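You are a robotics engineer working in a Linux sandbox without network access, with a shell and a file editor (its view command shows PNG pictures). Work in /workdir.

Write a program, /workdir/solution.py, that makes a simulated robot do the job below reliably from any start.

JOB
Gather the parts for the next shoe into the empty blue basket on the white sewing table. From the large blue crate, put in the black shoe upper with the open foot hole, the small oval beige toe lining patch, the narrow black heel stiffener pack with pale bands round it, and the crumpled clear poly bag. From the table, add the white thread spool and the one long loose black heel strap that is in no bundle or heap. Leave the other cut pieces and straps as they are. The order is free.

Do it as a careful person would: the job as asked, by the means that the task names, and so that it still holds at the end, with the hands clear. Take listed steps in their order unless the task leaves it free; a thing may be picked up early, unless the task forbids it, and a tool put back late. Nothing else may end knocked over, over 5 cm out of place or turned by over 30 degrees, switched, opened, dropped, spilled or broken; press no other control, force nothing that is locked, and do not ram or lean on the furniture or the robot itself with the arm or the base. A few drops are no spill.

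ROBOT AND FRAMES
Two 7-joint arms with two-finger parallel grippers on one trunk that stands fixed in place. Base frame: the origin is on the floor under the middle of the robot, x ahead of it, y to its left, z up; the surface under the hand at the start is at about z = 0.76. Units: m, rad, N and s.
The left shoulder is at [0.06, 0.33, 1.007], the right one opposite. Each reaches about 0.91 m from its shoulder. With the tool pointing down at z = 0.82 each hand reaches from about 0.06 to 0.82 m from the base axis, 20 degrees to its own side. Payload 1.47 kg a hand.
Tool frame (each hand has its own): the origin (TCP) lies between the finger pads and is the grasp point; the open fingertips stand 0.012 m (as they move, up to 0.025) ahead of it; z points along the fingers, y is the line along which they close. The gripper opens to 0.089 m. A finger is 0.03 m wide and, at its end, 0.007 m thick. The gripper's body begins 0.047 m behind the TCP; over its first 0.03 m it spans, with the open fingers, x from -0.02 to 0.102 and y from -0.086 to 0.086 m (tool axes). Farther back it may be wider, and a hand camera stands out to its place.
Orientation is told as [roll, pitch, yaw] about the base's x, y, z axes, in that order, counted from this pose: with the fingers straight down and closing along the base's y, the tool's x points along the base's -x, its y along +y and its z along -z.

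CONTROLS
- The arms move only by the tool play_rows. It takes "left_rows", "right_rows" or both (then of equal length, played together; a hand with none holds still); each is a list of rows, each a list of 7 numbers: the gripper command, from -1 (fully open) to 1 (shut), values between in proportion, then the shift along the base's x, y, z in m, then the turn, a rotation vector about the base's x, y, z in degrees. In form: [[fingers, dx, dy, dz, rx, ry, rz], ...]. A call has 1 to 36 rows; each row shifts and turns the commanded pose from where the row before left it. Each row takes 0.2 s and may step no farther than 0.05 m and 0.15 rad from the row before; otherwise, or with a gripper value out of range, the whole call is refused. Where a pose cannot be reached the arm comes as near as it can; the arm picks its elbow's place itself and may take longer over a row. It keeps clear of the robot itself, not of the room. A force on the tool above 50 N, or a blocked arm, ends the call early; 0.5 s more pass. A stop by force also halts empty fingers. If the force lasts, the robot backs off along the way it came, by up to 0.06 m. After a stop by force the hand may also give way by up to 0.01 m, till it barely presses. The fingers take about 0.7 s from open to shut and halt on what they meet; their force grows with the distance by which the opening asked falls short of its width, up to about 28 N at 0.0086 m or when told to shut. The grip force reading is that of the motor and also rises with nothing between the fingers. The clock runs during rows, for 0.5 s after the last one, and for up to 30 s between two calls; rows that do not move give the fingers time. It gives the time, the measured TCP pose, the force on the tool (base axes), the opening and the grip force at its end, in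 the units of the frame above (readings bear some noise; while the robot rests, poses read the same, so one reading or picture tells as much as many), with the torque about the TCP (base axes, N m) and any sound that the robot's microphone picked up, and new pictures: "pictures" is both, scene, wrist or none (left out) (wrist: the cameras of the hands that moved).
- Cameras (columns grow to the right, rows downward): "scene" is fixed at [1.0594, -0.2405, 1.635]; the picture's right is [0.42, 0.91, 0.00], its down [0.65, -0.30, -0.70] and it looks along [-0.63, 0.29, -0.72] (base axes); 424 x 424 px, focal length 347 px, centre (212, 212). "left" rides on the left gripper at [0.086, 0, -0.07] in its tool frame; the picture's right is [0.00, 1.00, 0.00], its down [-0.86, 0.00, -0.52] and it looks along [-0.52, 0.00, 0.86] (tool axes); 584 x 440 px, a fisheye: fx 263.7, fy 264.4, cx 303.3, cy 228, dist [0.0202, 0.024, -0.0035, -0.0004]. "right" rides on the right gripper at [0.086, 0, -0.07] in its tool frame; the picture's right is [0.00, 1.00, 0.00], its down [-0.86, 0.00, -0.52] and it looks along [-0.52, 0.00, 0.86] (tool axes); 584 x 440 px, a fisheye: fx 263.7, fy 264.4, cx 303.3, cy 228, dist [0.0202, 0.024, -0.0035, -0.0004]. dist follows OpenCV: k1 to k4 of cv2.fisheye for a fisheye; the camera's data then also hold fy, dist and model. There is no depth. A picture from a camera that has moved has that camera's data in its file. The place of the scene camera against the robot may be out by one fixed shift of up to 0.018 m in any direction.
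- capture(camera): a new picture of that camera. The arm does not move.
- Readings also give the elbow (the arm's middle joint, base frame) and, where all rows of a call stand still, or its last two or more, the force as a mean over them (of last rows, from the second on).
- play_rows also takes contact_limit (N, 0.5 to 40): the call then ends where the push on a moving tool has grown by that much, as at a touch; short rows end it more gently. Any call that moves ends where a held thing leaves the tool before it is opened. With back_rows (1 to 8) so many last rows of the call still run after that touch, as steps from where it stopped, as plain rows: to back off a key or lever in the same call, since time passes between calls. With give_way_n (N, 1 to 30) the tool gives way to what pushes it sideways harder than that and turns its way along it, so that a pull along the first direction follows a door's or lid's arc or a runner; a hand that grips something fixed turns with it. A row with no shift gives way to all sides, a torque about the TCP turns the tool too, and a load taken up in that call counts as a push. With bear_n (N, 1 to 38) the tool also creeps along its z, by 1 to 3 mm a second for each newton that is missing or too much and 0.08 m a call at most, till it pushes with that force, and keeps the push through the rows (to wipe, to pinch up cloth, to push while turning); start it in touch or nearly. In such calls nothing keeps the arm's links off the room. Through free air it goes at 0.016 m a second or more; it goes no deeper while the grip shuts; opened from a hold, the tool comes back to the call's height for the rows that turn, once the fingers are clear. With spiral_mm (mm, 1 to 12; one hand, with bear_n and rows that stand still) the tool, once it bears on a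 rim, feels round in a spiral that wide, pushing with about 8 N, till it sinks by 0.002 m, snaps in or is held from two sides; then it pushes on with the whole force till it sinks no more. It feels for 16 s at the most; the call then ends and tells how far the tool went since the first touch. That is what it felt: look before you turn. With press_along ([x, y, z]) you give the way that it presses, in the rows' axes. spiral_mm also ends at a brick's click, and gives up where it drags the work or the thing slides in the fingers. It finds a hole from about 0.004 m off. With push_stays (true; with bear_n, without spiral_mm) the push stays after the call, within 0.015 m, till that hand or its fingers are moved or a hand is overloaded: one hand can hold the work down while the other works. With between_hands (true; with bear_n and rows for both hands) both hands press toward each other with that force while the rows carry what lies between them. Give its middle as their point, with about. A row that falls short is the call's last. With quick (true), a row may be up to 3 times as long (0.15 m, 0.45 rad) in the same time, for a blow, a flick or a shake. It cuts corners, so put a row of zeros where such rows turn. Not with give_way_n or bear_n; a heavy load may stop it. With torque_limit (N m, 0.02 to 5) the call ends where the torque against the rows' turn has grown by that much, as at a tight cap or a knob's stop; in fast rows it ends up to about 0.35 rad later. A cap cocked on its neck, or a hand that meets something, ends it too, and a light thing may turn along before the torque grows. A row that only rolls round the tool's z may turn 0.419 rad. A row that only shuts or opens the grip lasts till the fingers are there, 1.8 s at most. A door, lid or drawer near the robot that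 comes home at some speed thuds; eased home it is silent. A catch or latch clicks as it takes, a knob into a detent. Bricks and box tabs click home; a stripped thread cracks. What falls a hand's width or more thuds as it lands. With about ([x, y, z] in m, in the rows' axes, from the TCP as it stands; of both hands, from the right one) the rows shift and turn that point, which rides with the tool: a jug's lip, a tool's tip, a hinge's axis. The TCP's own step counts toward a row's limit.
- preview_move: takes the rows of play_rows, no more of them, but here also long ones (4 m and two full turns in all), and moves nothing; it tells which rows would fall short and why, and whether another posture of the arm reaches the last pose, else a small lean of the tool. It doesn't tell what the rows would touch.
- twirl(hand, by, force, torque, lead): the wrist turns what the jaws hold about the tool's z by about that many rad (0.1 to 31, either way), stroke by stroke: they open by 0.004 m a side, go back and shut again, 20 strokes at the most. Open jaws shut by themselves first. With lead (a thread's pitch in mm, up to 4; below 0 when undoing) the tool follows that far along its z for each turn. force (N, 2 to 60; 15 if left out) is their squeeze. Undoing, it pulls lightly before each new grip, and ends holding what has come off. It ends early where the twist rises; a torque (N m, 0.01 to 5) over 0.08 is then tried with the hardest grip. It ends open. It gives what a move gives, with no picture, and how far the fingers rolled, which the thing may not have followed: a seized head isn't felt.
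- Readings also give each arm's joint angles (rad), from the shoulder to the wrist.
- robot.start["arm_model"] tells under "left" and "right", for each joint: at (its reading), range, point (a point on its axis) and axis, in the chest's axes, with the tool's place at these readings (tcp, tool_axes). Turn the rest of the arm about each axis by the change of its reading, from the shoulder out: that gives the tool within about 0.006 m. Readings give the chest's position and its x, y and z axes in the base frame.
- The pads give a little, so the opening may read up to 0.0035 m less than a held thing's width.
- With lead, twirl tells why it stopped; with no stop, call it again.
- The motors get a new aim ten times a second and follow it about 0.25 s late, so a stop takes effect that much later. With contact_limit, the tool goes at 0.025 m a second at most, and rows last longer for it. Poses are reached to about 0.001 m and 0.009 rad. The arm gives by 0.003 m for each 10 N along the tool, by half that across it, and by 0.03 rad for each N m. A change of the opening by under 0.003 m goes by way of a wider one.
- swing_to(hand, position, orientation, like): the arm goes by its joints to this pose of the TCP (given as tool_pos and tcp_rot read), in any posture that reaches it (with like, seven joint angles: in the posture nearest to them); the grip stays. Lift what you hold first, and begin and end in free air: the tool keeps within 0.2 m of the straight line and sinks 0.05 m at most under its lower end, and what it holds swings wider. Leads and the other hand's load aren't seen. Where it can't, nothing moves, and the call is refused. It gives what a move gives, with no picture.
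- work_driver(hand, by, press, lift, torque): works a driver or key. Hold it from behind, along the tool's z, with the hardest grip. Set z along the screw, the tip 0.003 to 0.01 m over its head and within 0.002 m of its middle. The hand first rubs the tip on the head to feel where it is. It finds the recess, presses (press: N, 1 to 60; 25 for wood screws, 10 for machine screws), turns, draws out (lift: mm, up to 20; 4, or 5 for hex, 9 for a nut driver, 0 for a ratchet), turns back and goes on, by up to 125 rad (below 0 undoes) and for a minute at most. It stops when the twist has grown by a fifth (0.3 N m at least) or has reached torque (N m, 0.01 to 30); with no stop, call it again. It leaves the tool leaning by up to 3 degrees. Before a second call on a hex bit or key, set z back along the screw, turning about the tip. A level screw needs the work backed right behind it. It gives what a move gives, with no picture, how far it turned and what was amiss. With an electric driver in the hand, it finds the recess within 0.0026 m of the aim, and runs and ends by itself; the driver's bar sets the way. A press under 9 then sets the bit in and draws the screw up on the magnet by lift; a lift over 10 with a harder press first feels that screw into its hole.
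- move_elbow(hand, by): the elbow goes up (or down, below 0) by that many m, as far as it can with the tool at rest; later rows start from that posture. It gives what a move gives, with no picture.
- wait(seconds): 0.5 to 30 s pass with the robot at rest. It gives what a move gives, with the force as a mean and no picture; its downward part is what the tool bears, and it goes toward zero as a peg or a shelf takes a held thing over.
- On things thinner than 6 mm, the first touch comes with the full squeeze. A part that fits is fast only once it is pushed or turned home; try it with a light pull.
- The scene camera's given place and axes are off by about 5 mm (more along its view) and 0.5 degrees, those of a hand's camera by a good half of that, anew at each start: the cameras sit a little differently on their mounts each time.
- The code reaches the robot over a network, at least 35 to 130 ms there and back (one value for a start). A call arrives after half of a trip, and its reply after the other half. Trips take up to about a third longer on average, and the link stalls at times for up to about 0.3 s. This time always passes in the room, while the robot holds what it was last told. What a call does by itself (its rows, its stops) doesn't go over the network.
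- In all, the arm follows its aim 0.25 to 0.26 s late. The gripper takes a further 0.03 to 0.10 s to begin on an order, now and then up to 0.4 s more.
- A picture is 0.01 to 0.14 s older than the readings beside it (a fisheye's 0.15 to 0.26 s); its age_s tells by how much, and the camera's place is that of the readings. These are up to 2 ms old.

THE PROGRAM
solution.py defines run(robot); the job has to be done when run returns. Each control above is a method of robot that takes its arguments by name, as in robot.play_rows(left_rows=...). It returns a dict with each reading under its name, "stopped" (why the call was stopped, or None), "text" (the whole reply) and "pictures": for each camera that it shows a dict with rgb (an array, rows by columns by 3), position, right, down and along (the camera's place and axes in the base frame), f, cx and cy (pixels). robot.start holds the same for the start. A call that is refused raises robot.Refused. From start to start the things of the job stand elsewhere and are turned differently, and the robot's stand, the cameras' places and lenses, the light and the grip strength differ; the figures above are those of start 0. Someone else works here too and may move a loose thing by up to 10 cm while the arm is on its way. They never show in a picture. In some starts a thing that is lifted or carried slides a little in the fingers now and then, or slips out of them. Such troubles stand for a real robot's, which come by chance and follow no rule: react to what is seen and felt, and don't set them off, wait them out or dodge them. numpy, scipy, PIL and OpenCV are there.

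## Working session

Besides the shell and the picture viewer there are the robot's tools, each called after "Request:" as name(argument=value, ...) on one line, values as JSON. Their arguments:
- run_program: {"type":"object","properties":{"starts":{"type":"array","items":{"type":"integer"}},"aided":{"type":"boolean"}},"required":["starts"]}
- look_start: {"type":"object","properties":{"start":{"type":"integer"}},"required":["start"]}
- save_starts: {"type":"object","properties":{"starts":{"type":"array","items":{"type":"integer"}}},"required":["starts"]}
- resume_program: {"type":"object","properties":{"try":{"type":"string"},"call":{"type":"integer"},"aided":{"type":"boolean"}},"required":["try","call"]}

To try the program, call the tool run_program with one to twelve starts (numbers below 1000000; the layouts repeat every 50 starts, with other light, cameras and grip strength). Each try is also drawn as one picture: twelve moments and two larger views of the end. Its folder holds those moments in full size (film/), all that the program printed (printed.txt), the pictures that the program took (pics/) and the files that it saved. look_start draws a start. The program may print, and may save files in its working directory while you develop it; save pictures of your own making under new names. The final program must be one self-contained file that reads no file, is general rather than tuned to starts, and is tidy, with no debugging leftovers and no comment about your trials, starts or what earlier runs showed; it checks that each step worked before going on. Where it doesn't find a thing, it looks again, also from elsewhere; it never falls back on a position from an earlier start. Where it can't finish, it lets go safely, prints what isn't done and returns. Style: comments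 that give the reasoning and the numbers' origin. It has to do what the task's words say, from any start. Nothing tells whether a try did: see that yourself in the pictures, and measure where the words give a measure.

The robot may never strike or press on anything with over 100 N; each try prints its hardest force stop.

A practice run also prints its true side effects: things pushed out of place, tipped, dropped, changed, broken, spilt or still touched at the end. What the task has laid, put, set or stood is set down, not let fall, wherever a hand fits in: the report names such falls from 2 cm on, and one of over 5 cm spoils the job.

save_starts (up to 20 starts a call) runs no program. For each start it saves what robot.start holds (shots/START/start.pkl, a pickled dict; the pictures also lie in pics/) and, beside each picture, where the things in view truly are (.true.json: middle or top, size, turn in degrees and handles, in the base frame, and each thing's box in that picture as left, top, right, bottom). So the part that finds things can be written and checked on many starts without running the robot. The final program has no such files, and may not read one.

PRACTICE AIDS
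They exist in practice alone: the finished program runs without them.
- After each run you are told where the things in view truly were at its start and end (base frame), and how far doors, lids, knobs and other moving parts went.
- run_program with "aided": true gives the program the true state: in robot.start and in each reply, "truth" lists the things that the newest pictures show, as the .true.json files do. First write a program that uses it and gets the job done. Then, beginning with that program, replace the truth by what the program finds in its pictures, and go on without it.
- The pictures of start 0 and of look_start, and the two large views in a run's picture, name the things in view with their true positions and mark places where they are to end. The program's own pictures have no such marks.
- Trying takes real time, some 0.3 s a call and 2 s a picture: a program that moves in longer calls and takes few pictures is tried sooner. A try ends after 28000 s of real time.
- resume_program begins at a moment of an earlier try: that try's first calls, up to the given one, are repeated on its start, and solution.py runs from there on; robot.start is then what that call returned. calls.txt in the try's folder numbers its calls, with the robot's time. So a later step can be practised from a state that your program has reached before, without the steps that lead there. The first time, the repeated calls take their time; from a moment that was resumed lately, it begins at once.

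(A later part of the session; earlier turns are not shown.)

View /workdir/viz/u.png

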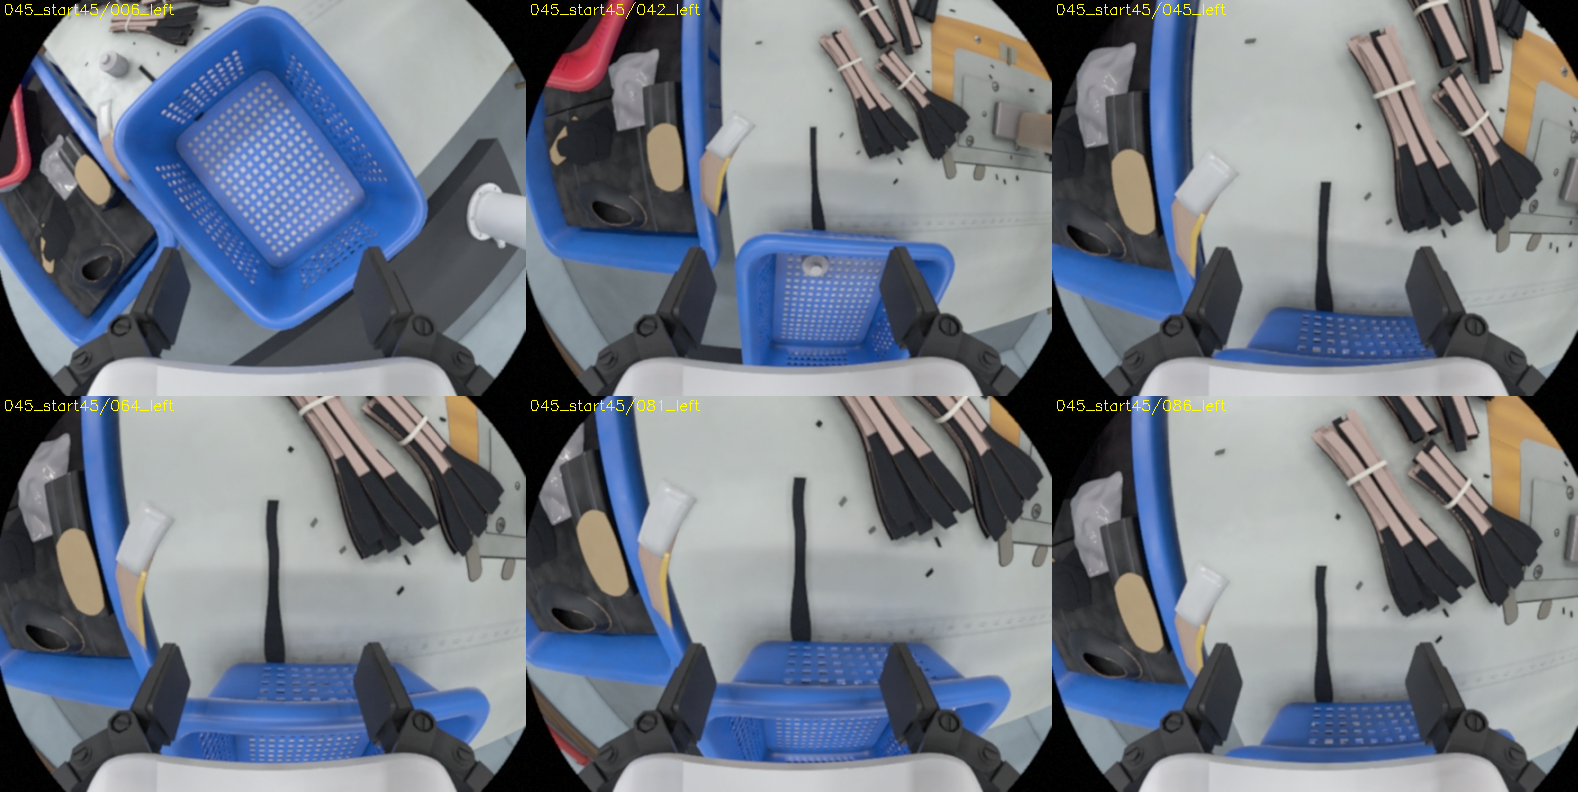

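```bash
cd /workdir; md5sum solution.py dev/solution_045.py.txt; wc solution.py; ls src; ls runs | tail -20
```

```text
ee2ac7d83a482b99962e55fe9c421eac  solution.py
ee2ac7d83a482b99962e55fe9c421eac  dev/solution_045.py.txt
 1336  8417 66624 solution.py
a_head.py
b_arm.py
c_room.py
d1_pictures.py
d2_furniture.py
d3_finders.py
e_parts.py
f_plan.py
g_job.py
041_start38
041_start39
042_start509
042_start515
042_start531
043_start559
043_start565
043_start568
044_start586
044_start587
045_start40
045_start41
045_start42
045_start43
045_start44
045_start45
045_start46
045_start47
045_start48
045_start49
```

```bash
cd /workdir; cat src/a_head.py src/b_arm.py src/c_room.py src/d1_pictures.py
```

```text
"""Gather the six parts for the next shoe into the blue basket on the sewing table.

Each part goes through the same steps: find it with a hand camera, choose an arm, a grip and
a place in the basket that leave the hand clear of the walls, look once more from just above
it, take it, set it down by touch, and check in a picture that it lies in the basket. One arm
works at a time; the other stands aside and watches the basket, which is light and may move.

Lengths are in m, angles in rad, places in the robot's base frame. The sizes of the parts and
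the furniture are measured ones; where they stand is always taken from the pictures.
"""
from dataclasses import dataclass
from functools import partial

import cv2
import numpy as np
from scipy import ndimage, optimize
from scipy.spatial.transform import Rotation

TABLE_Z = 0.76
BASKET_FLOOR_Z, BASKET_RIM_Z = 0.765, 0.867
BASKET_FLOOR, BASKET_MOUTH, BASKET_RIM = (0.1375, 0.0975), (0.165, 0.125), (0.183, 0.143)  # half sizes
CRATE_FLOOR_Z, CRATE_RIM_Z = 0.659, 0.722  # its floor is the top of the boards stacked in it
CRATE_SIZE = (0.78, 0.568)
CRATE_WALL = 0.037  # width of the crate's rim
ON_RIM = (CRATE_RIM_Z - CRATE_FLOOR_Z) / 2  # by which a thing's middle is raised with one end on that rim
RED_TOP_Z = 0.825  # the red basket that leans over the crate's far end

RIGHT_SIDE = np.array([0.45, -0.15]), 0.35  # middle and reach of the search for the basket
SAFE_Z = 1.0  # the fingertips pass 0.06 over the basket's rim even where a swing sinks by 0.05
OPEN = 0.089
DEG = np.pi / 180
UP = np.array([0.0, 0.0, 1.0])
DOWN = np.diag([-1.0, 1.0, -1.0])  # tool axes at roll = pitch = yaw = 0


class Setback(Exception):
    """A step did not work; the part is looked for again."""


class DeadEnd(Setback):
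    """Trying again right away would not help."""


class OutOfReach(Setback):
    """The arm cannot get there this way."""


def heading(angle):
    """Level unit vector(s) at this angle from the base's x."""
    return np.stack([np.cos(angle), np.sin(angle)], -1)


def with_z(xy, z):
    xy = np.asarray(xy, float)
    return np.concatenate([xy, np.broadcast_to(z, xy.shape[:-1])[..., None]], -1)


def steps(limit, step):
    """From -limit to limit."""
    return np.arange(-limit, limit + step / 2, step)


def rotation(vector):
    return Rotation.from_rotvec(vector).as_matrix()


def about_z(angle):
    return rotation(np.multiply.outer(angle, UP))


def placed(uv, centre, angle):
    """Level points of a thing's own axes in the base frame."""
    return centre + np.asarray(uv) @ about_z(angle)[:2, :2].T


def tool_axes(yaw, pitch=0.0):
    """Fingers down; a positive pitch swings their tips toward the side of the hand's camera."""
    return about_z(yaw) @ rotation(np.multiply.outer(pitch, [0.0, 1.0, 0.0])) @ DOWN


# ---------------------------------------------------------------------------------- the arms

def fingertip(gap):
    """How far the fingertips stand ahead of the TCP; measured by touching the table."""
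    return float(np.interp(gap, [0, 0.02, 0.04, 0.06, OPEN], [0.0244, 0.0255, 0.024, 0.021, 0.0144]))


def hand_points(gap):
    """Points on the outside of the hand, in tool axes."""
    def box(xs, ys, zs):
        return np.stack(np.meshgrid(xs, ys, zs), -1).reshape(-1, 3)

    def both(y):
        return [-y, y]

    # The fingertips are meant to touch what the part lies on, so their last 0.015 is left out.
    knuckle = np.interp(gap, [0, 0.04, OPEN], [0.052, 0.072, 0.086])
    behind = np.interp(gap, [0, 0.04, OPEN], [0.04, 0.047, 0.06])
    return np.vstack([
        box(both(0.015), both(gap / 2 + 0.008), [fingertip(gap) - 0.015]),
        box(both(0.015), both(gap / 2 + 0.022), [-0.015]),
        box(both(0.018), both(knuckle - 0.012), [0.015 - behind]),
        box(both(0.018), both(knuckle), [-behind]),
        box([-0.02, 0.033], [-0.052, 0, 0.052], [-0.047, -0.1]),  # body
        box([0.071, 0.104], both(0.017), [-0.052, -0.09]),  # camera
        box([-0.057], both(0.022), [-0.078, -0.115]),  # connector box opposite the camera
        box(both(0.04), both(0.04), [-0.15, -0.2])])  # wrist


class Link:
    """The robot and its latest reply, which holds the readings of both arms."""

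    def __init__(self, robot):
        self.robot, self.reply = robot, robot.start

    def call(self, control, **arguments):
        try:
            self.reply = getattr(self.robot, control)(**arguments)
        except self.robot.Refused as refusal:
            raise OutOfReach(refusal) from refusal
        return self.reply


class Arm:
    """One arm. Rows count from the commanded pose, so that is what p and axes hold."""

    # From arm_model: joint 6 lies 0.247 behind the TCP and 0.076 beside the tool's axis, and
    # at most 0.649 from the shoulder. The last 0.014 is spared: a straight elbow is slow.
    WRIST_BACK, WRIST_ASIDE, STRETCH = 0.247, 0.076, 0.635
    # Joint 7 ends 5 degrees short of where the camera points at the arm's own shoulder.
    TWIST_MARGIN = 18 * DEG

    def __init__(self, link, name):
        self.link, self.name = link, name
        self.side = 1 if name == "left" else -1
        start = link.robot.start
        self.shoulder = np.add(start["chest position"], start["arm_model"][name]["point"][0])
        self.camera = Camera()
        self.fingers = -1.0
        self.take_measured_pose()

    def reading(self, what):
        return self.link.reply[f"{self.name}_{what}"]

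    def take_measured_pose(self):
        self.p = np.array(self.reading("tool_pos"), float)
        self.axes = Rotation.from_euler("xyz", self.reading("tcp_rot")).as_matrix() @ DOWN

    def bearing(self, p):
        return np.arctan2(p[..., 1] - self.shoulder[1], p[..., 0] - self.shoulder[0])

    def twist(self, p, axes):
        """The hand's yaw counted from the stop of joint 7: 0 to 2 pi."""
        turn = axes @ DOWN
        yaw = np.arctan2(turn[..., 1, 0] - turn[..., 0, 1], turn[..., 0, 0] + turn[..., 1, 1])
        return (yaw - self.bearing(p)) % (2 * np.pi)

    def can_twist(self, p, axes):
        return np.abs(self.twist(p, axes) - np.pi) < np.pi - self.TWIST_MARGIN

    def can_stretch(self, p, axes):
        z = axes[..., 2]
        wrist = p - self.WRIST_BACK * z - self.shoulder
        along = (wrist * z).sum(-1)
        across = np.linalg.norm(wrist - along[..., None] * z, axis=-1)
        return np.hypot(across - self.WRIST_ASIDE, along) <= self.STRETCH

    def leaned(self, p, axes):
        """The axes with the fingers swung outward just enough to reach p, and by how much."""
        hinge = with_z(heading(self.bearing(p) - np.pi / 2), 0.0)
        lean = np.zeros(p.shape[:-1])
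        new = axes
        for _ in range(25):
            short = ~self.can_stretch(p, new)
            if not short.any():
                break
            lean = lean + short * 2 * DEG
            new = rotation(hinge * lean[..., None]) @ axes
        return new, lean

    def play(self, rows, **options):
        """Play rows. True if they were ended by a touch that was asked for, or while pressing;
        other stops are setbacks."""
        for first in range(0, len(rows), 36):
            part = np.array(rows[first:first + 36], float)
            reply = self.link.call("play_rows", **{f"{self.name}_rows": part.tolist()}, **options)
            stopped, short = reply["stopped"], "out of reach" in reply["text"]
            if stopped or short or "bear_n" in options:
                self.take_measured_pose()
            else:
                for row in part:
                    self.p = self.p + row[1:4]
                    self.axes = rotation(row[4:] * DEG) @ self.axes
            if stopped and ("contact_limit" in options or "bear_n" in options):
                return True
            if short:
                raise OutOfReach("a pose was out of reach")
            if stopped:
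                raise Setback(stopped)
        return False

    def rows_through(self, poses, step):
        """Rows along straight lines. The hand turns the way round that spares joint 7's stop."""
        def split(p, axes):
            twist = self.twist(p, axes)
            tilt = axes @ DOWN @ about_z(-twist - self.bearing(p))
            return np.r_[p, twist, Rotation.from_matrix(tilt).as_rotvec()]

        rows, p, axes = [], self.p, self.axes
        for goal in poses:
            start, end = split(p, axes), split(*goal)
            change, way = end - start, np.linspace(start, end, 21)
            # The yaw changes fastest where the way passes nearest to the shoulder.
            turn = 20 * np.abs(np.diff(way[:, 3] + self.bearing(way))).max() + np.linalg.norm(change[4:])
            count = int(np.ceil(max(np.linalg.norm(change[:3]) / step, turn / 0.12) - 1e-3))
            for state in np.linspace(start, end, count + 1)[1:]:
                new = rotation(state[4:]) @ tool_axes(state[3] + self.bearing(state))
                turned = Rotation.from_matrix(new @ axes.T).as_rotvec()
                rows.append([self.fingers, *(state[:3] - p), *(turned / DEG)])
                p, axes = state[:3], new
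        return rows

    def move(self, *poses, step=0.04):
        """Go through these (position, axes), leaning where the arm is too short for them."""
        self.play(self.rows_through([(p, self.leaned(p, axes)[0]) for p, axes in poses], step))

    def reach(self, p, axes):
        """Take the empty hand there. Rows let the elbow drift round till a joint is at its
        stop, while a swing puts it back, so the swing is the first choice."""
        try:
            self.swing(with_z(p[:2], max(p[2], SAFE_Z)), axes)
        except OutOfReach:
            self.glide(with_z(p[:2], max(p[2], SAFE_Z)), axes)
        self.move((p, axes))

    def carry(self, p, axes):
        """Take a load there: in straight lines if the arm can, since they shake it least."""
        try:
            self.glide(p, axes)
        except OutOfReach:
            self.swing(p + 0.05 * UP, axes)
            self.move((p, axes))

    def glide(self, p, axes):
        """Up to that height, and across."""
        self.move((with_z(self.p[:2], max(self.p[2], p[2])), self.axes), (p, axes))

    def swing(self, p, axes, like=None):
        """Go by the joints, by way of a pose near the trunk: a wide arc meets the sewing machine."""
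        if self.p[2] < SAFE_Z - 0.005:
            self.move((with_z(self.p[:2], SAFE_Z), self.axes))
        if abs(self.bearing(p) - self.bearing(self.p)) > 30 * DEG:
            far = max(p, self.p, key=lambda q: np.linalg.norm((q - self.shoulder)[:2]))
            near = with_z(self.shoulder[:2] + 0.35 * heading(self.bearing(far)), SAFE_Z + 0.08)
            if np.linalg.norm((far - self.shoulder)[:2]) > 0.45:
                self.swing_once(near, tool_axes(self.bearing(near) + np.pi))
        self.swing_once(p, axes, like)

    def swing_once(self, p, axes, like=None):
        """Unless told otherwise it ends elbow up, with the whole arm in one upright plane."""
        axes = self.leaned(p, axes)[0]
        like = like or (-self.side * self.bearing(p), 0.3, 0.0, 1.7, 0.0, 1.2, self.twist(p, axes) - np.pi)
        reply = self.link.call("swing_to", hand=self.name, position=p.tolist(), like=[float(q) for q in like],
                               orientation=Rotation.from_matrix(axes @ DOWN).as_euler("xyz").tolist())
        self.take_measured_pose()
        if reply["stopped"]:
            raise Setback(reply["stopped"])
        self.p, self.axes = p, axes

    def is_over(self, pose):
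        """Whether the hand stands above this pose, to within 0.03 and 25 degrees."""
        return (np.linalg.norm((self.p - pose.p)[:2]) < 0.03
                and np.trace(self.axes @ pose.axes.T) > 1 + 2 * np.cos(25 * DEG))

    def feel(self, *poses, limit):
        """Go slowly through these poses. True if the hand felt limit N and stopped there."""
        return self.play(self.rows_through(poses, 0.005), contact_limit=limit)

    def lower(self, z, limit):
        return self.feel((with_z(self.p[:2], z), self.axes), limit=limit)

    def set_gap(self, gap):
        """The fingers go there during the next rows."""
        self.fingers = 1 - 2 * gap / OPEN

    def grip(self, gap, rows=1, **options):
        self.set_gap(gap)
        return self.play([[self.fingers, 0, 0, 0, 0, 0, 0]] * rows, **options)

    def look(self):
        """A picture at rest: a fisheye's is up to 0.26 s old and the arm follows 0.26 s late."""
        self.play([[self.fingers, 0, 0, 0, 0, 0, 0]], pictures="wrist")
        return self.camera.picture(self.link.reply["pictures"][self.name])


# ---------------------------------------------------------------------------------- the room

class Basket:
    def __init__(self, centre, angle):
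        self.centre, self.angle = np.array(centre, float), angle
        # Signs of the spool's end and the pack's side. That side is the one nearer to the left
        # shoulder, since only the left arm reaches into the crate and it cannot tip the pack
        # much; the spool gets the farther end for the same reason.
        self.layout = np.array([-1, 1]) * np.sign(self.to_own((0.06, 0.33)))

    def follow(self, fit):
        """Take the place of a newer fit. The two ends look alike, so the smaller turn counts."""
        self.centre = fit.centre
        self.angle += (fit.angle - self.angle + np.pi / 2) % np.pi - np.pi / 2

    def to_base(self, uv):
        """From the basket's own axes (u along it, v across it)."""
        return placed(uv, self.centre, self.angle)

    def to_own(self, xy):
        return (np.asarray(xy) - self.centre) @ about_z(self.angle)[:2, :2]

    def outside(self, xy, half, radius=0.03):
        """Distance outside a rounded rectangle of this half size; negative inside it."""
        over = np.abs(self.to_own(xy)) - half + radius
        return np.linalg.norm(np.maximum(over, 0), axis=-1) + np.minimum(over.max(-1), 0) - radius


class Crate:
    """Known by the outer corner of its rim that is nearest to the robot and the table."""

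    def __init__(self, corner, angle):
        self.corner, self.angle = np.array(corner, float), angle

    def to_base(self, uv):
        return placed(uv, self.corner, self.angle)

    def to_own(self, xy):
        return (np.asarray(xy) - self.corner) @ about_z(self.angle)[:2, :2]

    def inside(self, xy):
        """Distance inside the rim's outer edge."""
        own = self.to_own(xy)
        return np.minimum(own, CRATE_SIZE - own).min(-1)

    def on_table(self, xy):
        """The table runs along the crate. Its far corner, under the sewing machine, is left out."""
        u, v = np.moveaxis(self.to_own(xy), -1, 0)
        return (u > -0.25) & (v < -0.035) & ((u < 0.2) | (v > -0.4))


class Room:
    """What stands in the hand's way, as a map of heights."""
    CELL, ORIGIN, SHAPE = 0.004, np.array([0.0, -0.8]), (280, 450)
    LEVELS = np.arange(0.665, 0.88, 0.005)

    def __init__(self, basket, crate, red):
        self.basket, self.crate = basket, crate
        cells = self.ORIGIN + self.CELL * np.moveaxis(np.indices(self.SHAPE), 0, -1)
        height = np.full(self.SHAPE, TABLE_Z)
        inside = crate.inside(cells)
        height[inside > -0.02] = CRATE_RIM_Z
        height[inside > CRATE_WALL] = CRATE_FLOOR_Z
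        under_red = np.zeros(self.SHAPE, np.uint8)
        if len(red):
            cv2.fillConvexPoly(under_red, cv2.convexHull(self.cell(red)[:, ::-1].astype(np.int32)), 1)
        height[under_red > 0] = RED_TOP_Z
        flare = np.interp(basket.outside(cells, BASKET_FLOOR), [0, BASKET_MOUTH[0] - BASKET_FLOOR[0]],
                          [BASKET_FLOOR_Z, BASKET_RIM_Z])
        under_blue = basket.outside(cells, BASKET_RIM) < 0
        height = np.where(under_blue, flare, height)
        self.free = np.array([self.distances(height > z + 1e-6) for z in self.LEVELS])
        self.open_sky = self.distances(under_blue | (under_red > 0))

    def cell(self, xy):
        return np.round((xy - self.ORIGIN) / self.CELL).astype(int).clip(0, np.array(self.SHAPE) - 1)

    def distances(self, taken):
        return cv2.distanceTransform((~taken).astype(np.uint8), cv2.DIST_L2, 5).clip(0, 100) * self.CELL

    def from_rims(self, xy):
        """Level distance to the nearest place that has a basket's rim over it."""
        cell = self.cell(xy)
        return self.open_sky[cell[..., 0], cell[..., 1]]

    def clearance(self, points):
        """Level distance from each point to whatever reaches up to its height."""
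        cell = self.cell(points[..., :2])
        level = (np.searchsorted(self.LEVELS, points[..., 2] - 0.002) - 1).clip(0)
        return self.free[level, cell[..., 0], cell[..., 1]]

    def hand_clearance(self, arm, p, axes, gap):
        """The least clearance of the hand on its way straight down to each of these poses."""
        points, least = hand_points(gap), np.inf
        for rise in (0.0, 0.04, 0.08):
            above = p + rise * UP
            turned = np.einsum("nij,kj->nki", arm.leaned(above, axes)[0], points)
            least = np.minimum(least, self.clearance(above[:, None] + turned).min(-1))
        return least


@dataclass
class Seen:
    """Where a part lies: a box standing on the height base."""
    centre: np.ndarray
    angle: float
    length: float
    width: float
    base: float
    top: float
    bed: object = None  # the Seen of the other part that it lies on, if any

    def to_base(self, uv):
        return placed(uv, self.centre, self.angle)

    def beyond(self, xy):
        """Distance beyond the box's sides; 0 inside it."""
        own = (xy - self.centre) @ about_z(self.angle)[:2, :2]
        return (np.abs(own) - (self.length / 2, self.width / 2)).max(-1).clip(0)

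    def outline(self):
        grid = np.stack(np.meshgrid(np.linspace(-0.5, 0.5, 7), [-0.5, 0, 0.5]), -1).reshape(-1, 2)
        return self.to_base(grid * (self.length, self.width))


# ---------------------------------------------------------------------------------- pictures

class Picture:
    """One picture of a hand's fisheye camera."""

    def __init__(self, data):
        self.rgb = np.array(data["rgb"], np.float32)
        self.position = np.array(data["position"], float)
        self.axes = np.array([data["right"], data["down"], data["along"]], float)
        self.focal = np.array([data["f"], data["fy"]])
        self.middle = np.array([data["cx"], data["cy"]])
        self.dist = data["dist"]
        self.white = np.percentile(self.rgb, 97)  # the gripper's white body is in every picture

    def colours(self, points):
        """What the picture shows at these points of the room."""
        x, y, z = np.moveaxis((points - self.position) @ self.axes.T, -1, 0)
        aside = np.hypot(x, y) + 1e-9
        angle = np.arctan2(aside, z).clip(0, 1.4)
        radius = angle * np.polyval([*self.dist[::-1], 1], angle ** 2)
        pixels = np.float32(np.stack([x, y], -1) * (radius / aside)[..., None] * self.focal + self.middle)
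        return cv2.remap(self.rgb, pixels, None, cv2.INTER_LINEAR, borderValue=(np.nan,) * 3)

    def passing(self, xy, z, other_z):
        """Where the lines of sight through these points at the height z pass another height."""
        return self.position[:2] + (xy - self.position[:2]) * (self.position[2] - other_z) / (self.position[2] - z)


class Camera:
    """A hand's camera sits some millimetres off its given place; where it shows the open fingers tells how."""

    # Corners of one finger's outline as the camera's (right, down, along), with the mount true.
    FINGER = np.array([(454, 544, 1053), (460, 441, 1223), (447, 208, 1067), (518, 192, 1056), (532, 389, 730)]) / 1e4
    # Half the outline of the whole open hand, with a margin, in focal lengths from the centre.
    HAND = np.array([(0, 0.59), (0.4, 0.59), (0.32, 0.35), (0.37, 0.14), (0.45, 0.14),
                     (0.64, 0.42), (1.2, 0.7), (0, 1)])
    OFFSETS = np.stack(np.meshgrid(*[steps(0.009, 0.001)] * 3), -1).reshape(-1, 3)

    def __init__(self):
        self.votes = np.zeros(len(self.OFFSETS))  # summed over all pictures: only the fingers stay in place

    def picture(self, data):
        """The picture with its true place; pixels that don't show the room are NaN."""
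        picture = Picture(data)
        start, end = self.FINGER[:-1], self.FINGER[1:]
        edge = np.linspace(start, end, 8)[1:-1]
        normal = np.cross(end, start)
        normal *= 0.0006 / np.linalg.norm(normal, axis=-1, keepdims=True)
        for mirror in ((1, 1, 1), (-1, 1, 1)):
            inner, outer = (picture.colours(picture.position + (points.reshape(-1, 3) * mirror - self.OFFSETS[:, None])
                                            @ picture.axes).mean(-1) for points in (edge - normal, edge + normal))
            self.votes += np.log((outer + 8) / (inner + 8)).clip(0, 0.8).mean(-1)
        picture.position += self.OFFSETS[self.votes.argmax()] @ picture.axes
        pixels = np.moveaxis(np.indices(picture.rgb.shape[:2])[::-1], 0, -1)
        hidden = np.uint8(np.linalg.norm((pixels - picture.middle) / picture.focal, axis=-1) > 1.13)  # black corners
        for side in (1, -1):
            cv2.fillPoly(hidden, [np.int32(self.HAND * (side, 1) * picture.focal + picture.middle)], 1)
        picture.rgb[hidden > 0] = np.nan
        return picture


def ramp(value, low, high):
    return np.clip((value - low) / (high - low), 0, 1)


def typical(values):
    values = values[np.isfinite(values)]
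    return np.median(values) if values.size else np.nan


class TopView:
    """A picture redrawn as seen from straight above, true to scale for things at the height z.

    Colours are judged by ratios, which hold under any brightness and any slight cast; the 30
    in their denominators calms dark pixels. keep, if given, tells which places are to be shown.
    """

    def __init__(self, picture, centre, reach, z, cell=0.002, keep=None):
        self.z, self.cell = z, cell
        self.xy = centre + np.stack(np.meshgrid(steps(reach, cell), steps(reach, cell), indexing="ij"), -1)
        rgb = picture.colours(with_z(self.xy, z))
        if keep:
            rgb[~keep(self.xy)] = np.nan
        self.r, self.g, self.b = r, g, b = np.moveaxis(rgb, -1, 0)
        self.light = (r + g + b) / 3
        self.shown = np.isfinite(self.light)
        self.warmth = (r - b) / (r + b + 30)  # beige 0.2, grey and black 0, the blue plastic -0.5
        self.redness = (r - g) / (r + g + 30)
        self.blueness = ramp(-self.warmth, 0.12, 0.32)
        self.blue = self.blueness > 0.5
        self.red = r > 1.8 * np.maximum(g, b) + 20

    def blur(self, image, size):
        """Smooth over the shown cells only."""
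        known = np.isfinite(image)
        total, weight = (cv2.GaussianBlur(np.float32(layer), (0, 0), size / self.cell)
                         for layer in (np.where(known, image, 0), known))
        return np.where(known, total / np.maximum(weight, 1e-6), np.nan)

    def disc(self, diameter):
        return cv2.getStructuringElement(cv2.MORPH_ELLIPSE, (2 * round(diameter / 2 / self.cell) + 1,) * 2)

    def shape(self, mask, operation, size):
        """Open, close or widen a mask with a disc of this diameter."""
        return cv2.morphologyEx(np.uint8(mask), operation, self.disc(size)) > 0

    def blobs(self, mask, least, most):
        """The mask's pieces with an area in this range, largest first: (its mask, the box round it)."""
        _, labels, stats, _ = cv2.connectedComponentsWithStats(np.uint8(mask))
        areas = stats[1:, cv2.CC_STAT_AREA] * self.cell ** 2
        for index in np.argsort(-areas):
            if least <= areas[index] <= most:
                piece = labels == index + 1
                yield piece, box_round(self.xy[piece], self.cell, self.z)

    def bordered(self, piece, mask, distance):
        """The share of the piece's surroundings, at about this distance, that is in the mask."""
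        piece, mask = (np.pad(image, round(distance / self.cell) + 1) for image in (piece, mask))
        ring = self.shape(piece, cv2.MORPH_DILATE, 2 * distance) & ~self.shape(piece, cv2.MORPH_DILATE, distance)
        return mask[ring].mean()

    def match(self, image, pattern, measure, angles, stride):
        """Where a pattern of points scores best in an image of this view: (centre, angle, score).

        The pattern is rows by samples by (u, v), or a function that gives it already turned by
        an angle. measure gets the image's values there, one array for each row with the samples
        as its last axis, and gives a score for each sample.
        """
        def turned(angle):
            return pattern(angle) if callable(pattern) else placed(pattern, 0, angle)

        def score(values):
            return np.nan_to_num(measure(*values)).mean(-1)

        def misfit(pose):
            cells = (pose[:2] + turned(pose[2] / lever) - self.xy[0, 0]) / self.cell
            return -score(ndimage.map_coordinates(image, np.moveaxis(cells, -1, 0), order=1, cval=np.nan))

        lever = np.linalg.norm([turned(angle) for angle in angles], axis=-1).max()
        margin, skip = int(lever / self.cell) + 1, round(stride / self.cell)
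        windows = np.lib.stride_tricks.sliding_window_view(np.float32(image), (2 * margin + 1,) * 2)[::skip, ::skip]
        guesses = []
        for angle in angles:
            cells = np.round(turned(angle) / self.cell).astype(int) + margin
            scores = score([windows[..., row[:, 0], row[:, 1]] for row in cells])
            best = np.array(np.unravel_index(scores.argmax(), scores.shape)) * skip + margin
            guesses.append((scores.max(), np.r_[self.xy[tuple(best)], angle * lever]))
        fits = [optimize.minimize(misfit, pose, method="Nelder-Mead", options={
            "initial_simplex": np.vstack([pose, pose + stride / 2 * np.eye(3)]), "xatol": 2e-4, "fatol": 1e-3})
            for _, pose in sorted(guesses, key=lambda guess: -guess[0])[:4]]
        best = min(fits, key=lambda fit: fit.fun)
        return best.x[:2], best.x[2] / lever, -best.fun


def box_round(points, cell, z):
    """The box round these level points, along their longest spread."""
    axes = np.linalg.eigh(np.cov(points.T))[1][:, ::-1]
    own = points @ axes
    centre = axes @ (own.min(0) + own.max(0)) / 2
    return Seen(centre, np.arctan2(axes[1, 0], axes[0, 0]), *(np.ptp(own, axis=0) + cell), z, z)
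```

```bash
cd /workdir; cat src/d2_furniture.py src/d3_finders.py
```

```text
# ---------------------------------------------------------------------- finding the furniture

def rim_pattern(half, radius):
    """Points 0.006 inside and 0.006 outside a rounded rectangle."""
    straight = np.subtract(half, radius)
    points = [(straight * (t, s), (0, s)) for s in (-1, 1) for t in np.linspace(-1, 1, 11)]
    points += [(straight * (s, t), (s, 0)) for s in (-1, 1) for t in np.linspace(-1, 1, 9)]
    points += [(straight * np.sign(n), n) for n in heading(np.arange(22.5, 360, 45) * DEG)]
    core, normal = (np.array(column) for column in zip(*points))
    return np.array([core + (radius + offset) * normal for offset in (-0.006, 0.006)])


def find_blue(picture, outline, z, near, reach, angles):
    """(centre, angle, score) of a blue thing. The score is about 0.75 if all its outline is in view.

    outline(centre, angle) gives the pattern at the height z. Its shape changes a little with
    the place, so the search is made again from what the first one found.
    """
    def turned(angle):
        return outline(near, angle) - near

    for radius in (reach, 0.06):
        size = np.linalg.norm([turned(angle) for angle in angles], axis=-1).max()
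        view = TopView(picture, near, radius + size + 0.01, z, 0.003)
        mesh_holes = view.shape(view.blue, cv2.MORPH_CLOSE, 0.018) & ~view.blue
        near, angle, score = view.match(view.blur(np.where(mesh_holes, 1, view.blueness), 0.004), turned,
                                        lambda inner, outer: (inner - outer).clip(0), angles, 0.009)
    return near, angle, score


def find_basket(picture, near, reach):
    z = BASKET_RIM_Z - 0.009  # the rim is a roll 0.018 thick; its outline lies at half that height
    rim, foot = rim_pattern(BASKET_RIM, 0.047), rim_pattern(np.add(BASKET_FLOOR, 0.0025), 0.03)

    def outline(centre, angle):
        """Seen from the side, the foot of the nearer walls stands out beyond the rim."""
        top, bottom = placed(rim, centre, angle), picture.passing(placed(foot, centre, angle), TABLE_Z, z)
        beyond = ((bottom[1] - top[1]) * (top[1] - top[0])).sum(-1) > 0
        return np.where(beyond[:, None], bottom, top)

    centre, angle, score = find_blue(picture, outline, z, near, reach, np.arange(0, 180, 4) * DEG)
    return Basket(centre, angle), score


def find_crate(picture, near):
    half = np.divide(CRATE_SIZE, 2)
    outline = partial(placed, rim_pattern(half, 0.045))
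    centre, angle, score = find_blue(picture, outline, CRATE_RIM_Z, near, 0.25, steps(12, 2) * DEG)
    return Crate(placed(-half, centre, angle), angle), score


def find_red(picture, crate):
    """Points under the rim of the red basket."""
    view = TopView(picture, crate.to_base(np.divide(CRATE_SIZE, 2)), 0.45, RED_TOP_Z, 0.004)
    return view.xy[view.shape(view.red, cv2.MORPH_OPEN, 0.016) & (crate.inside(view.xy) > 0)]


# -------------------------------------------------------------------------- finding the parts
# Each finder gets a picture and the place and reach of the search, and gives a Seen or None.

def ground_view(picture, room, near, reach, ground, height, wall=CRATE_WALL - 0.01):
    """A top view of things of this height on the table or the crate's floor, the basket left out."""
    z = ground + height

    def keep(xy):
        kept = room.crate.on_table(xy) if ground == TABLE_Z else room.crate.inside(xy) > wall
        for level, half in ((BASKET_RIM_Z, BASKET_RIM), (BASKET_FLOOR_Z, BASKET_FLOOR)):
            kept &= room.basket.outside(picture.passing(xy, z, level), half) > 0.004
        return kept

    return TopView(picture, near, reach, z, keep=keep)


def table_tones(view):
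    """Masks of what is as pale as the table, even in shadow, and of what is black."""
    plain = view.shown & ~view.blue
    table = np.percentile(view.light[plain], 75) if plain.any() else np.nan
    pale = plain & (view.light > 0.35 * table)
    tinge = np.abs(view.warmth - typical(view.warmth[pale]))
    return pale & (tinge < 0.1), plain & (view.light < 0.3 * table) & (tinge < 0.15)


def whiter_than_table(view, size):
    """From 0 to 1, for things up to this size. The table is greenish: the spool is 0.02 redder
    than it, the brush's handle 0.01, and the straps' linings, which don't count, 0.09."""
    burnt = np.max([view.r, view.g, view.b], 0) > 249  # an overexposed place has no tint
    known = table_tones(view)[0] & ~burnt
    redder = view.blur(np.where(known, view.redness, np.nan), 0.002) - typical(view.redness[known])
    redder[view.shape(~burnt & ~(np.abs(redder) < 0.04), cv2.MORPH_DILATE, 0.004)] = np.nan
    redder -= view.blur(redder.clip(None, 0.006), size)  # light from the blue plastic tints it unevenly
    white = np.float32(np.nan_to_num(ramp(redder, 0.005, 0.014)))
    return np.where(burnt, cv2.morphologyEx(white, cv2.MORPH_CLOSE, view.disc(0.04)), white)


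def find_spool(picture, room, near, reach):
    view = ground_view(picture, room, near, reach, TABLE_Z, 0.025)
    broad = cv2.morphologyEx(whiter_than_table(view, 0.04), cv2.MORPH_OPEN, view.disc(0.026))
    circles = np.multiply.outer([0.007, 0.017, 0.034], heading(np.arange(0, 360, 15) * DEG))
    centre, _, score = view.match(view.blur(broad, 0.003), circles,
                                  lambda core, edge, table: (core + edge) / 2 - table, [0], 0.004)
    if score < 0.45:
        return None
    return Seen(centre, 0.0, 0.041, 0.041, TABLE_Z, TABLE_Z + 0.052)


def find_strap(picture, room, near, reach):
    view = ground_view(picture, room, near, reach, TABLE_Z, 0.001)
    pale, black = table_tones(view)
    # The strap is at most 0.02 wide and has bare table on both sides; bundles and heaps don't,
    # and their straps have pink linings.
    bare = view.shape(pale, cv2.MORPH_OPEN, 0.01)
    wide = view.shape(view.shape(black, cv2.MORPH_OPEN, 0.028), cv2.MORPH_DILATE, 0.01)
    pink = view.redness - typical(view.redness[pale]) > 0.05
    pieces = [(view.bordered(piece, bare, 0.012), view.xy[piece], box)
              for piece, box in view.blobs(black & ~wide, 0.0006, 0.004)
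              if 0.07 < box.length < 0.19 and view.bordered(piece, pink, 0.004) < 0.05]
    alone, points, box = max(pieces, key=lambda piece: piece[0], default=(0, None, None))
    if alone < 0.65:
        return None
    # Where one end is out of sight, the rest of the strap's 0.161 lies there.
    ends = box.to_base([(-box.length / 2 - 0.008, 0), (box.length / 2 + 0.008, 0)])
    free = [int(bare.flat[np.linalg.norm(view.xy - end, axis=-1).argmin()]) for end in ends]
    centre = box.to_base(((free[0] - free[1]) * max(0.161 - box.length, 0) / 2, 0))
    # It may lie in a curve, so the grip goes by the stretch nearest to its middle.
    distance = np.linalg.norm(points - centre, axis=-1)
    stretch = box_round(points[distance < distance.min() + 0.04], view.cell, TABLE_Z)
    along = heading(stretch.angle)
    centre = stretch.centre + along * ((centre - stretch.centre) @ along)
    return Seen(centre, stretch.angle, 0.161, 0.02, TABLE_Z, TABLE_Z + 0.003)


def beige_in(view):
    return (view.warmth - typical(view.warmth[~view.blue & ~view.red]) > 0.11) & ~view.red & (view.light > 50)


def find_patch(picture, room, near, reach):
    pack = find_pack(picture, room, near, reach)
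    for ground in (CRATE_FLOOR_Z, TABLE_Z):
        for bed in ([pack] if pack and pack.base == ground else []) + [None]:
            z = bed.top if bed else ground
            view = ground_view(picture, room, near, reach, ground, z - ground)
            for piece, box in view.blobs(view.shape(beige_in(view), cv2.MORPH_OPEN, 0.01), 0.004, 0.008):
                # An oval fills 0.8 of its box; the other cut pieces and the brush have other shapes.
                fill = piece.sum() * view.cell ** 2 / (box.length * box.width)
                fits = 0.085 < box.length < 0.128 and 0.055 < box.width < 0.078 and fill > 0.75
                if fits and (bed is None or bed.beyond(box.centre) == 0):
                    return Seen(box.centre, box.angle, box.length, box.width, z, z + 0.003, bed)
    return None


def find_pack(picture, room, near, reach):
    # Two pale bands run along its top, 0.034 apart; those of the boards under it run singly.
    bands = np.array([[(u, v) for u in steps(0.09, 0.01)] for v in (-0.017, 0.017)])
    for ground in (CRATE_FLOOR_Z, TABLE_Z):
        view = ground_view(picture, room, near, reach, ground, 0.06)
        tone = np.float32(np.log(np.nan_to_num(view.blur(view.light, 0.001)) + 8))
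        around = cv2.morphologyEx(tone, cv2.MORPH_OPEN, view.disc(0.014))
        on_black = (np.exp(around) < 0.45 * picture.white) & (np.abs(view.warmth) < 0.1)
        ridge = ramp(tone - around, 0.04, 0.24) * view.shape(on_black, cv2.MORPH_ERODE, 0.008)
        patch = view.shape(beige_in(view), cv2.MORPH_OPEN, 0.04)
        ridge[view.shape(patch, cv2.MORPH_DILATE, 0.008)] = 0.4  # the bands may run on under it
        if ridge.any():
            centre, angle, score = view.match(ridge, bands, np.minimum, np.arange(0, 180, 3) * DEG, 0.004)
            if score > 0.45:
                seen = Seen(centre, angle, 0.19, 0.066, ground, ground + 0.06)
                if ground == CRATE_FLOOR_Z and room.crate.inside(seen.outline()).min() < CRATE_WALL - 0.015:
                    seen.top += ON_RIM
                return seen
    return find_tipped_pack(picture, room, near, reach)


def find_tipped_pack(picture, room, near, reach):
    """On its side the pack shows no bands, but a plain black face of 0.19 x 0.06."""
    view = ground_view(picture, room, near, reach, TABLE_Z, 0.04)
    pale, black = table_tones(view)
    for piece, box in view.blobs(view.shape(black, cv2.MORPH_OPEN, 0.04), 0.009, 0.022):
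        if 0.16 < box.length < 0.24 and view.bordered(piece, pale, 0.016) > 0.5:
            return Seen(box.centre, box.angle, 0.19, 0.06, TABLE_Z, TABLE_Z + 0.066)

    def stands_out(core, inner, outer):  # the boards in the crate are as dark, but mottled
        face = core.mean(-1, keepdims=True)
        core, inner, outer = (ramp(np.abs(ring - face), 0.03, 0.12) for ring in (core, inner, outer))
        return (outer - inner - core) * (face < np.log(0.3 * picture.white + 8))

    rings = np.array([[(u, s * (0.03 + grow)) for s in (-1, 1) for u in steps(0.08, 0.01)]
                      + [(s * (0.095 + grow), v) for s in (-1, 1) for v in steps(0.018, 0.006)]
                      for grow in (-0.018, -0.005, 0.004)])
    fits = []
    for height in (0.066, 0.066 + ON_RIM):
        view = ground_view(picture, room, near, reach, CRATE_FLOOR_Z, height, -0.03)
        tone = view.blur(np.log(view.light + 8), 0.002)
        fits.append((*view.match(tone, rings, stands_out, np.arange(0, 180, 4) * DEG, 0.006), view.z))
    centre, angle, score, top = max(fits, key=lambda fit: fit[2])
    return Seen(centre, angle, 0.19, 0.06, CRATE_FLOOR_Z, top) if score > 0.5 else None


def find_upper(picture, room, near, reach):
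    # The foot hole is an egg of 0.113 x 0.053, blunt toward the toe and darker than its edge.
    around = np.arange(0, 360, 15) * DEG
    egg = np.array([heading(around) * (0.0565 + grow, 0.0265 + grow) for grow in (-0.004, 0.004)])
    egg[..., 1] *= 1 + 0.2 * np.cos(around)
    view = ground_view(picture, room, near, reach, CRATE_FLOOR_Z, 0.024)
    black = (view.light < 0.45 * picture.white) & ~view.blue & ~view.shape(view.red, cv2.MORPH_DILATE, 0.01)
    if black.any():
        tone = view.blur(np.log(np.where(black, view.light, np.nan) + 8), 0.0015)
        hole, angle, score = view.match(tone, egg, lambda inner, outer: ramp(outer - inner, 0, 0.35),
                                        np.arange(0, 360, 8) * DEG, 0.006)
        if score > 0.78:
            return Seen(hole + 0.0315 * heading(angle), angle, 0.21, 0.095, CRATE_FLOOR_Z, CRATE_FLOOR_Z + 0.032)
    return find_upper_on_table(picture, room, near, reach)


def find_upper_on_table(picture, room, near, reach):
    """It has no sole, so the table shows through the hole, behind the solid black toe."""
    view = ground_view(picture, room, near, reach, TABLE_Z, 0.01)
    pale, black = table_tones(view)
    for piece, _ in view.blobs(black, 0.007, 0.014):
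        corners = cv2.convexHull(cv2.findNonZero(np.uint8(piece)))
        whole = cv2.fillConvexPoly(np.zeros(piece.shape, np.uint8), corners, 1) > 0
        hole, toe = view.shape(whole & pale, cv2.MORPH_OPEN, 0.03), view.shape(piece, cv2.MORPH_OPEN, 0.06)
        box = box_round(view.xy[whole], view.cell, TABLE_Z)
        if 0.18 < box.length < 0.24 and box.width < 0.12 and hole.any() and toe.any():
            backward = (view.xy[toe].mean(0) - box.centre) @ heading(box.angle) < 0
            return Seen(box.centre, box.angle + np.pi * backward, 0.21, 0.095, TABLE_Z, TABLE_Z + 0.032)
    return None


def find_bag(picture, room, near, reach):
    view = ground_view(picture, room, near, reach, CRATE_FLOOR_Z, 0.02)
    plain = ~view.blue & ~view.red & ~beige_in(view)
    black = plain & (view.light < 2.1 * typical(view.light[plain]))  # the bag is 3.5 times as light
    for piece, box in view.blobs(view.shape(plain & view.shown & ~black, cv2.MORPH_OPEN, 0.02), 0.002, 0.022):
        if box.length < 0.19 and view.bordered(piece, black, 0.012) > 0.4:
            return Seen(box.centre, box.angle, box.length, box.width, CRATE_FLOOR_Z, CRATE_FLOOR_Z + 0.053)
    view = ground_view(picture, room, near, reach, TABLE_Z, 0.02)
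    for piece, box in view.blobs(view.shape(whiter_than_table(view, 0.12) > 0.3, cv2.MORPH_OPEN, 0.04), 0.005, 0.022):
        if box.length < 0.19 and view.bordered(piece, table_tones(view)[0], 0.016) > 0.6:
            return Seen(box.centre, box.angle, box.length, box.width, TABLE_Z, TABLE_Z + 0.053)
    return None


def rim_is_covered(picture, basket):
    """Whether anything hides a stretch of the basket's rim as long as a strap is wide."""
    view = TopView(picture, basket.centre, 0.24, BASKET_RIM_Z)
    band = np.abs(basket.outside(view.xy, BASKET_RIM, 0.047) + 0.011) < 0.005  # the middle 0.01 of the rim
    return (band & view.shown & ~view.blue).sum() * view.cell ** 2 > 0.01 * 0.02


def basket_contents(picture, basket):
    """The areas of black, beige and pale things that show inside the basket."""
    z = BASKET_FLOOR_Z + 0.025
    view = TopView(picture, basket.centre, 0.26, z,
                   keep=lambda xy: basket.outside(picture.passing(xy, z, BASKET_RIM_Z), BASKET_MOUTH) < 0)
    plain = view.shown & (view.warmth > -0.25)
    beige = plain & (view.warmth > 0.1)
    black = plain & ~beige & (view.light < 0.33 * picture.white)
    # The table shows pale through the holes of the mesh, which are under 0.012 wide.
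    masks = {"black": (black, 0.004), "beige": (beige, 0.012), "pale": (plain & ~beige & ~black, 0.016)}
    return {tone: view.shape(mask, cv2.MORPH_OPEN, size).sum() * view.cell ** 2 for tone, (mask, size) in masks.items()}
```

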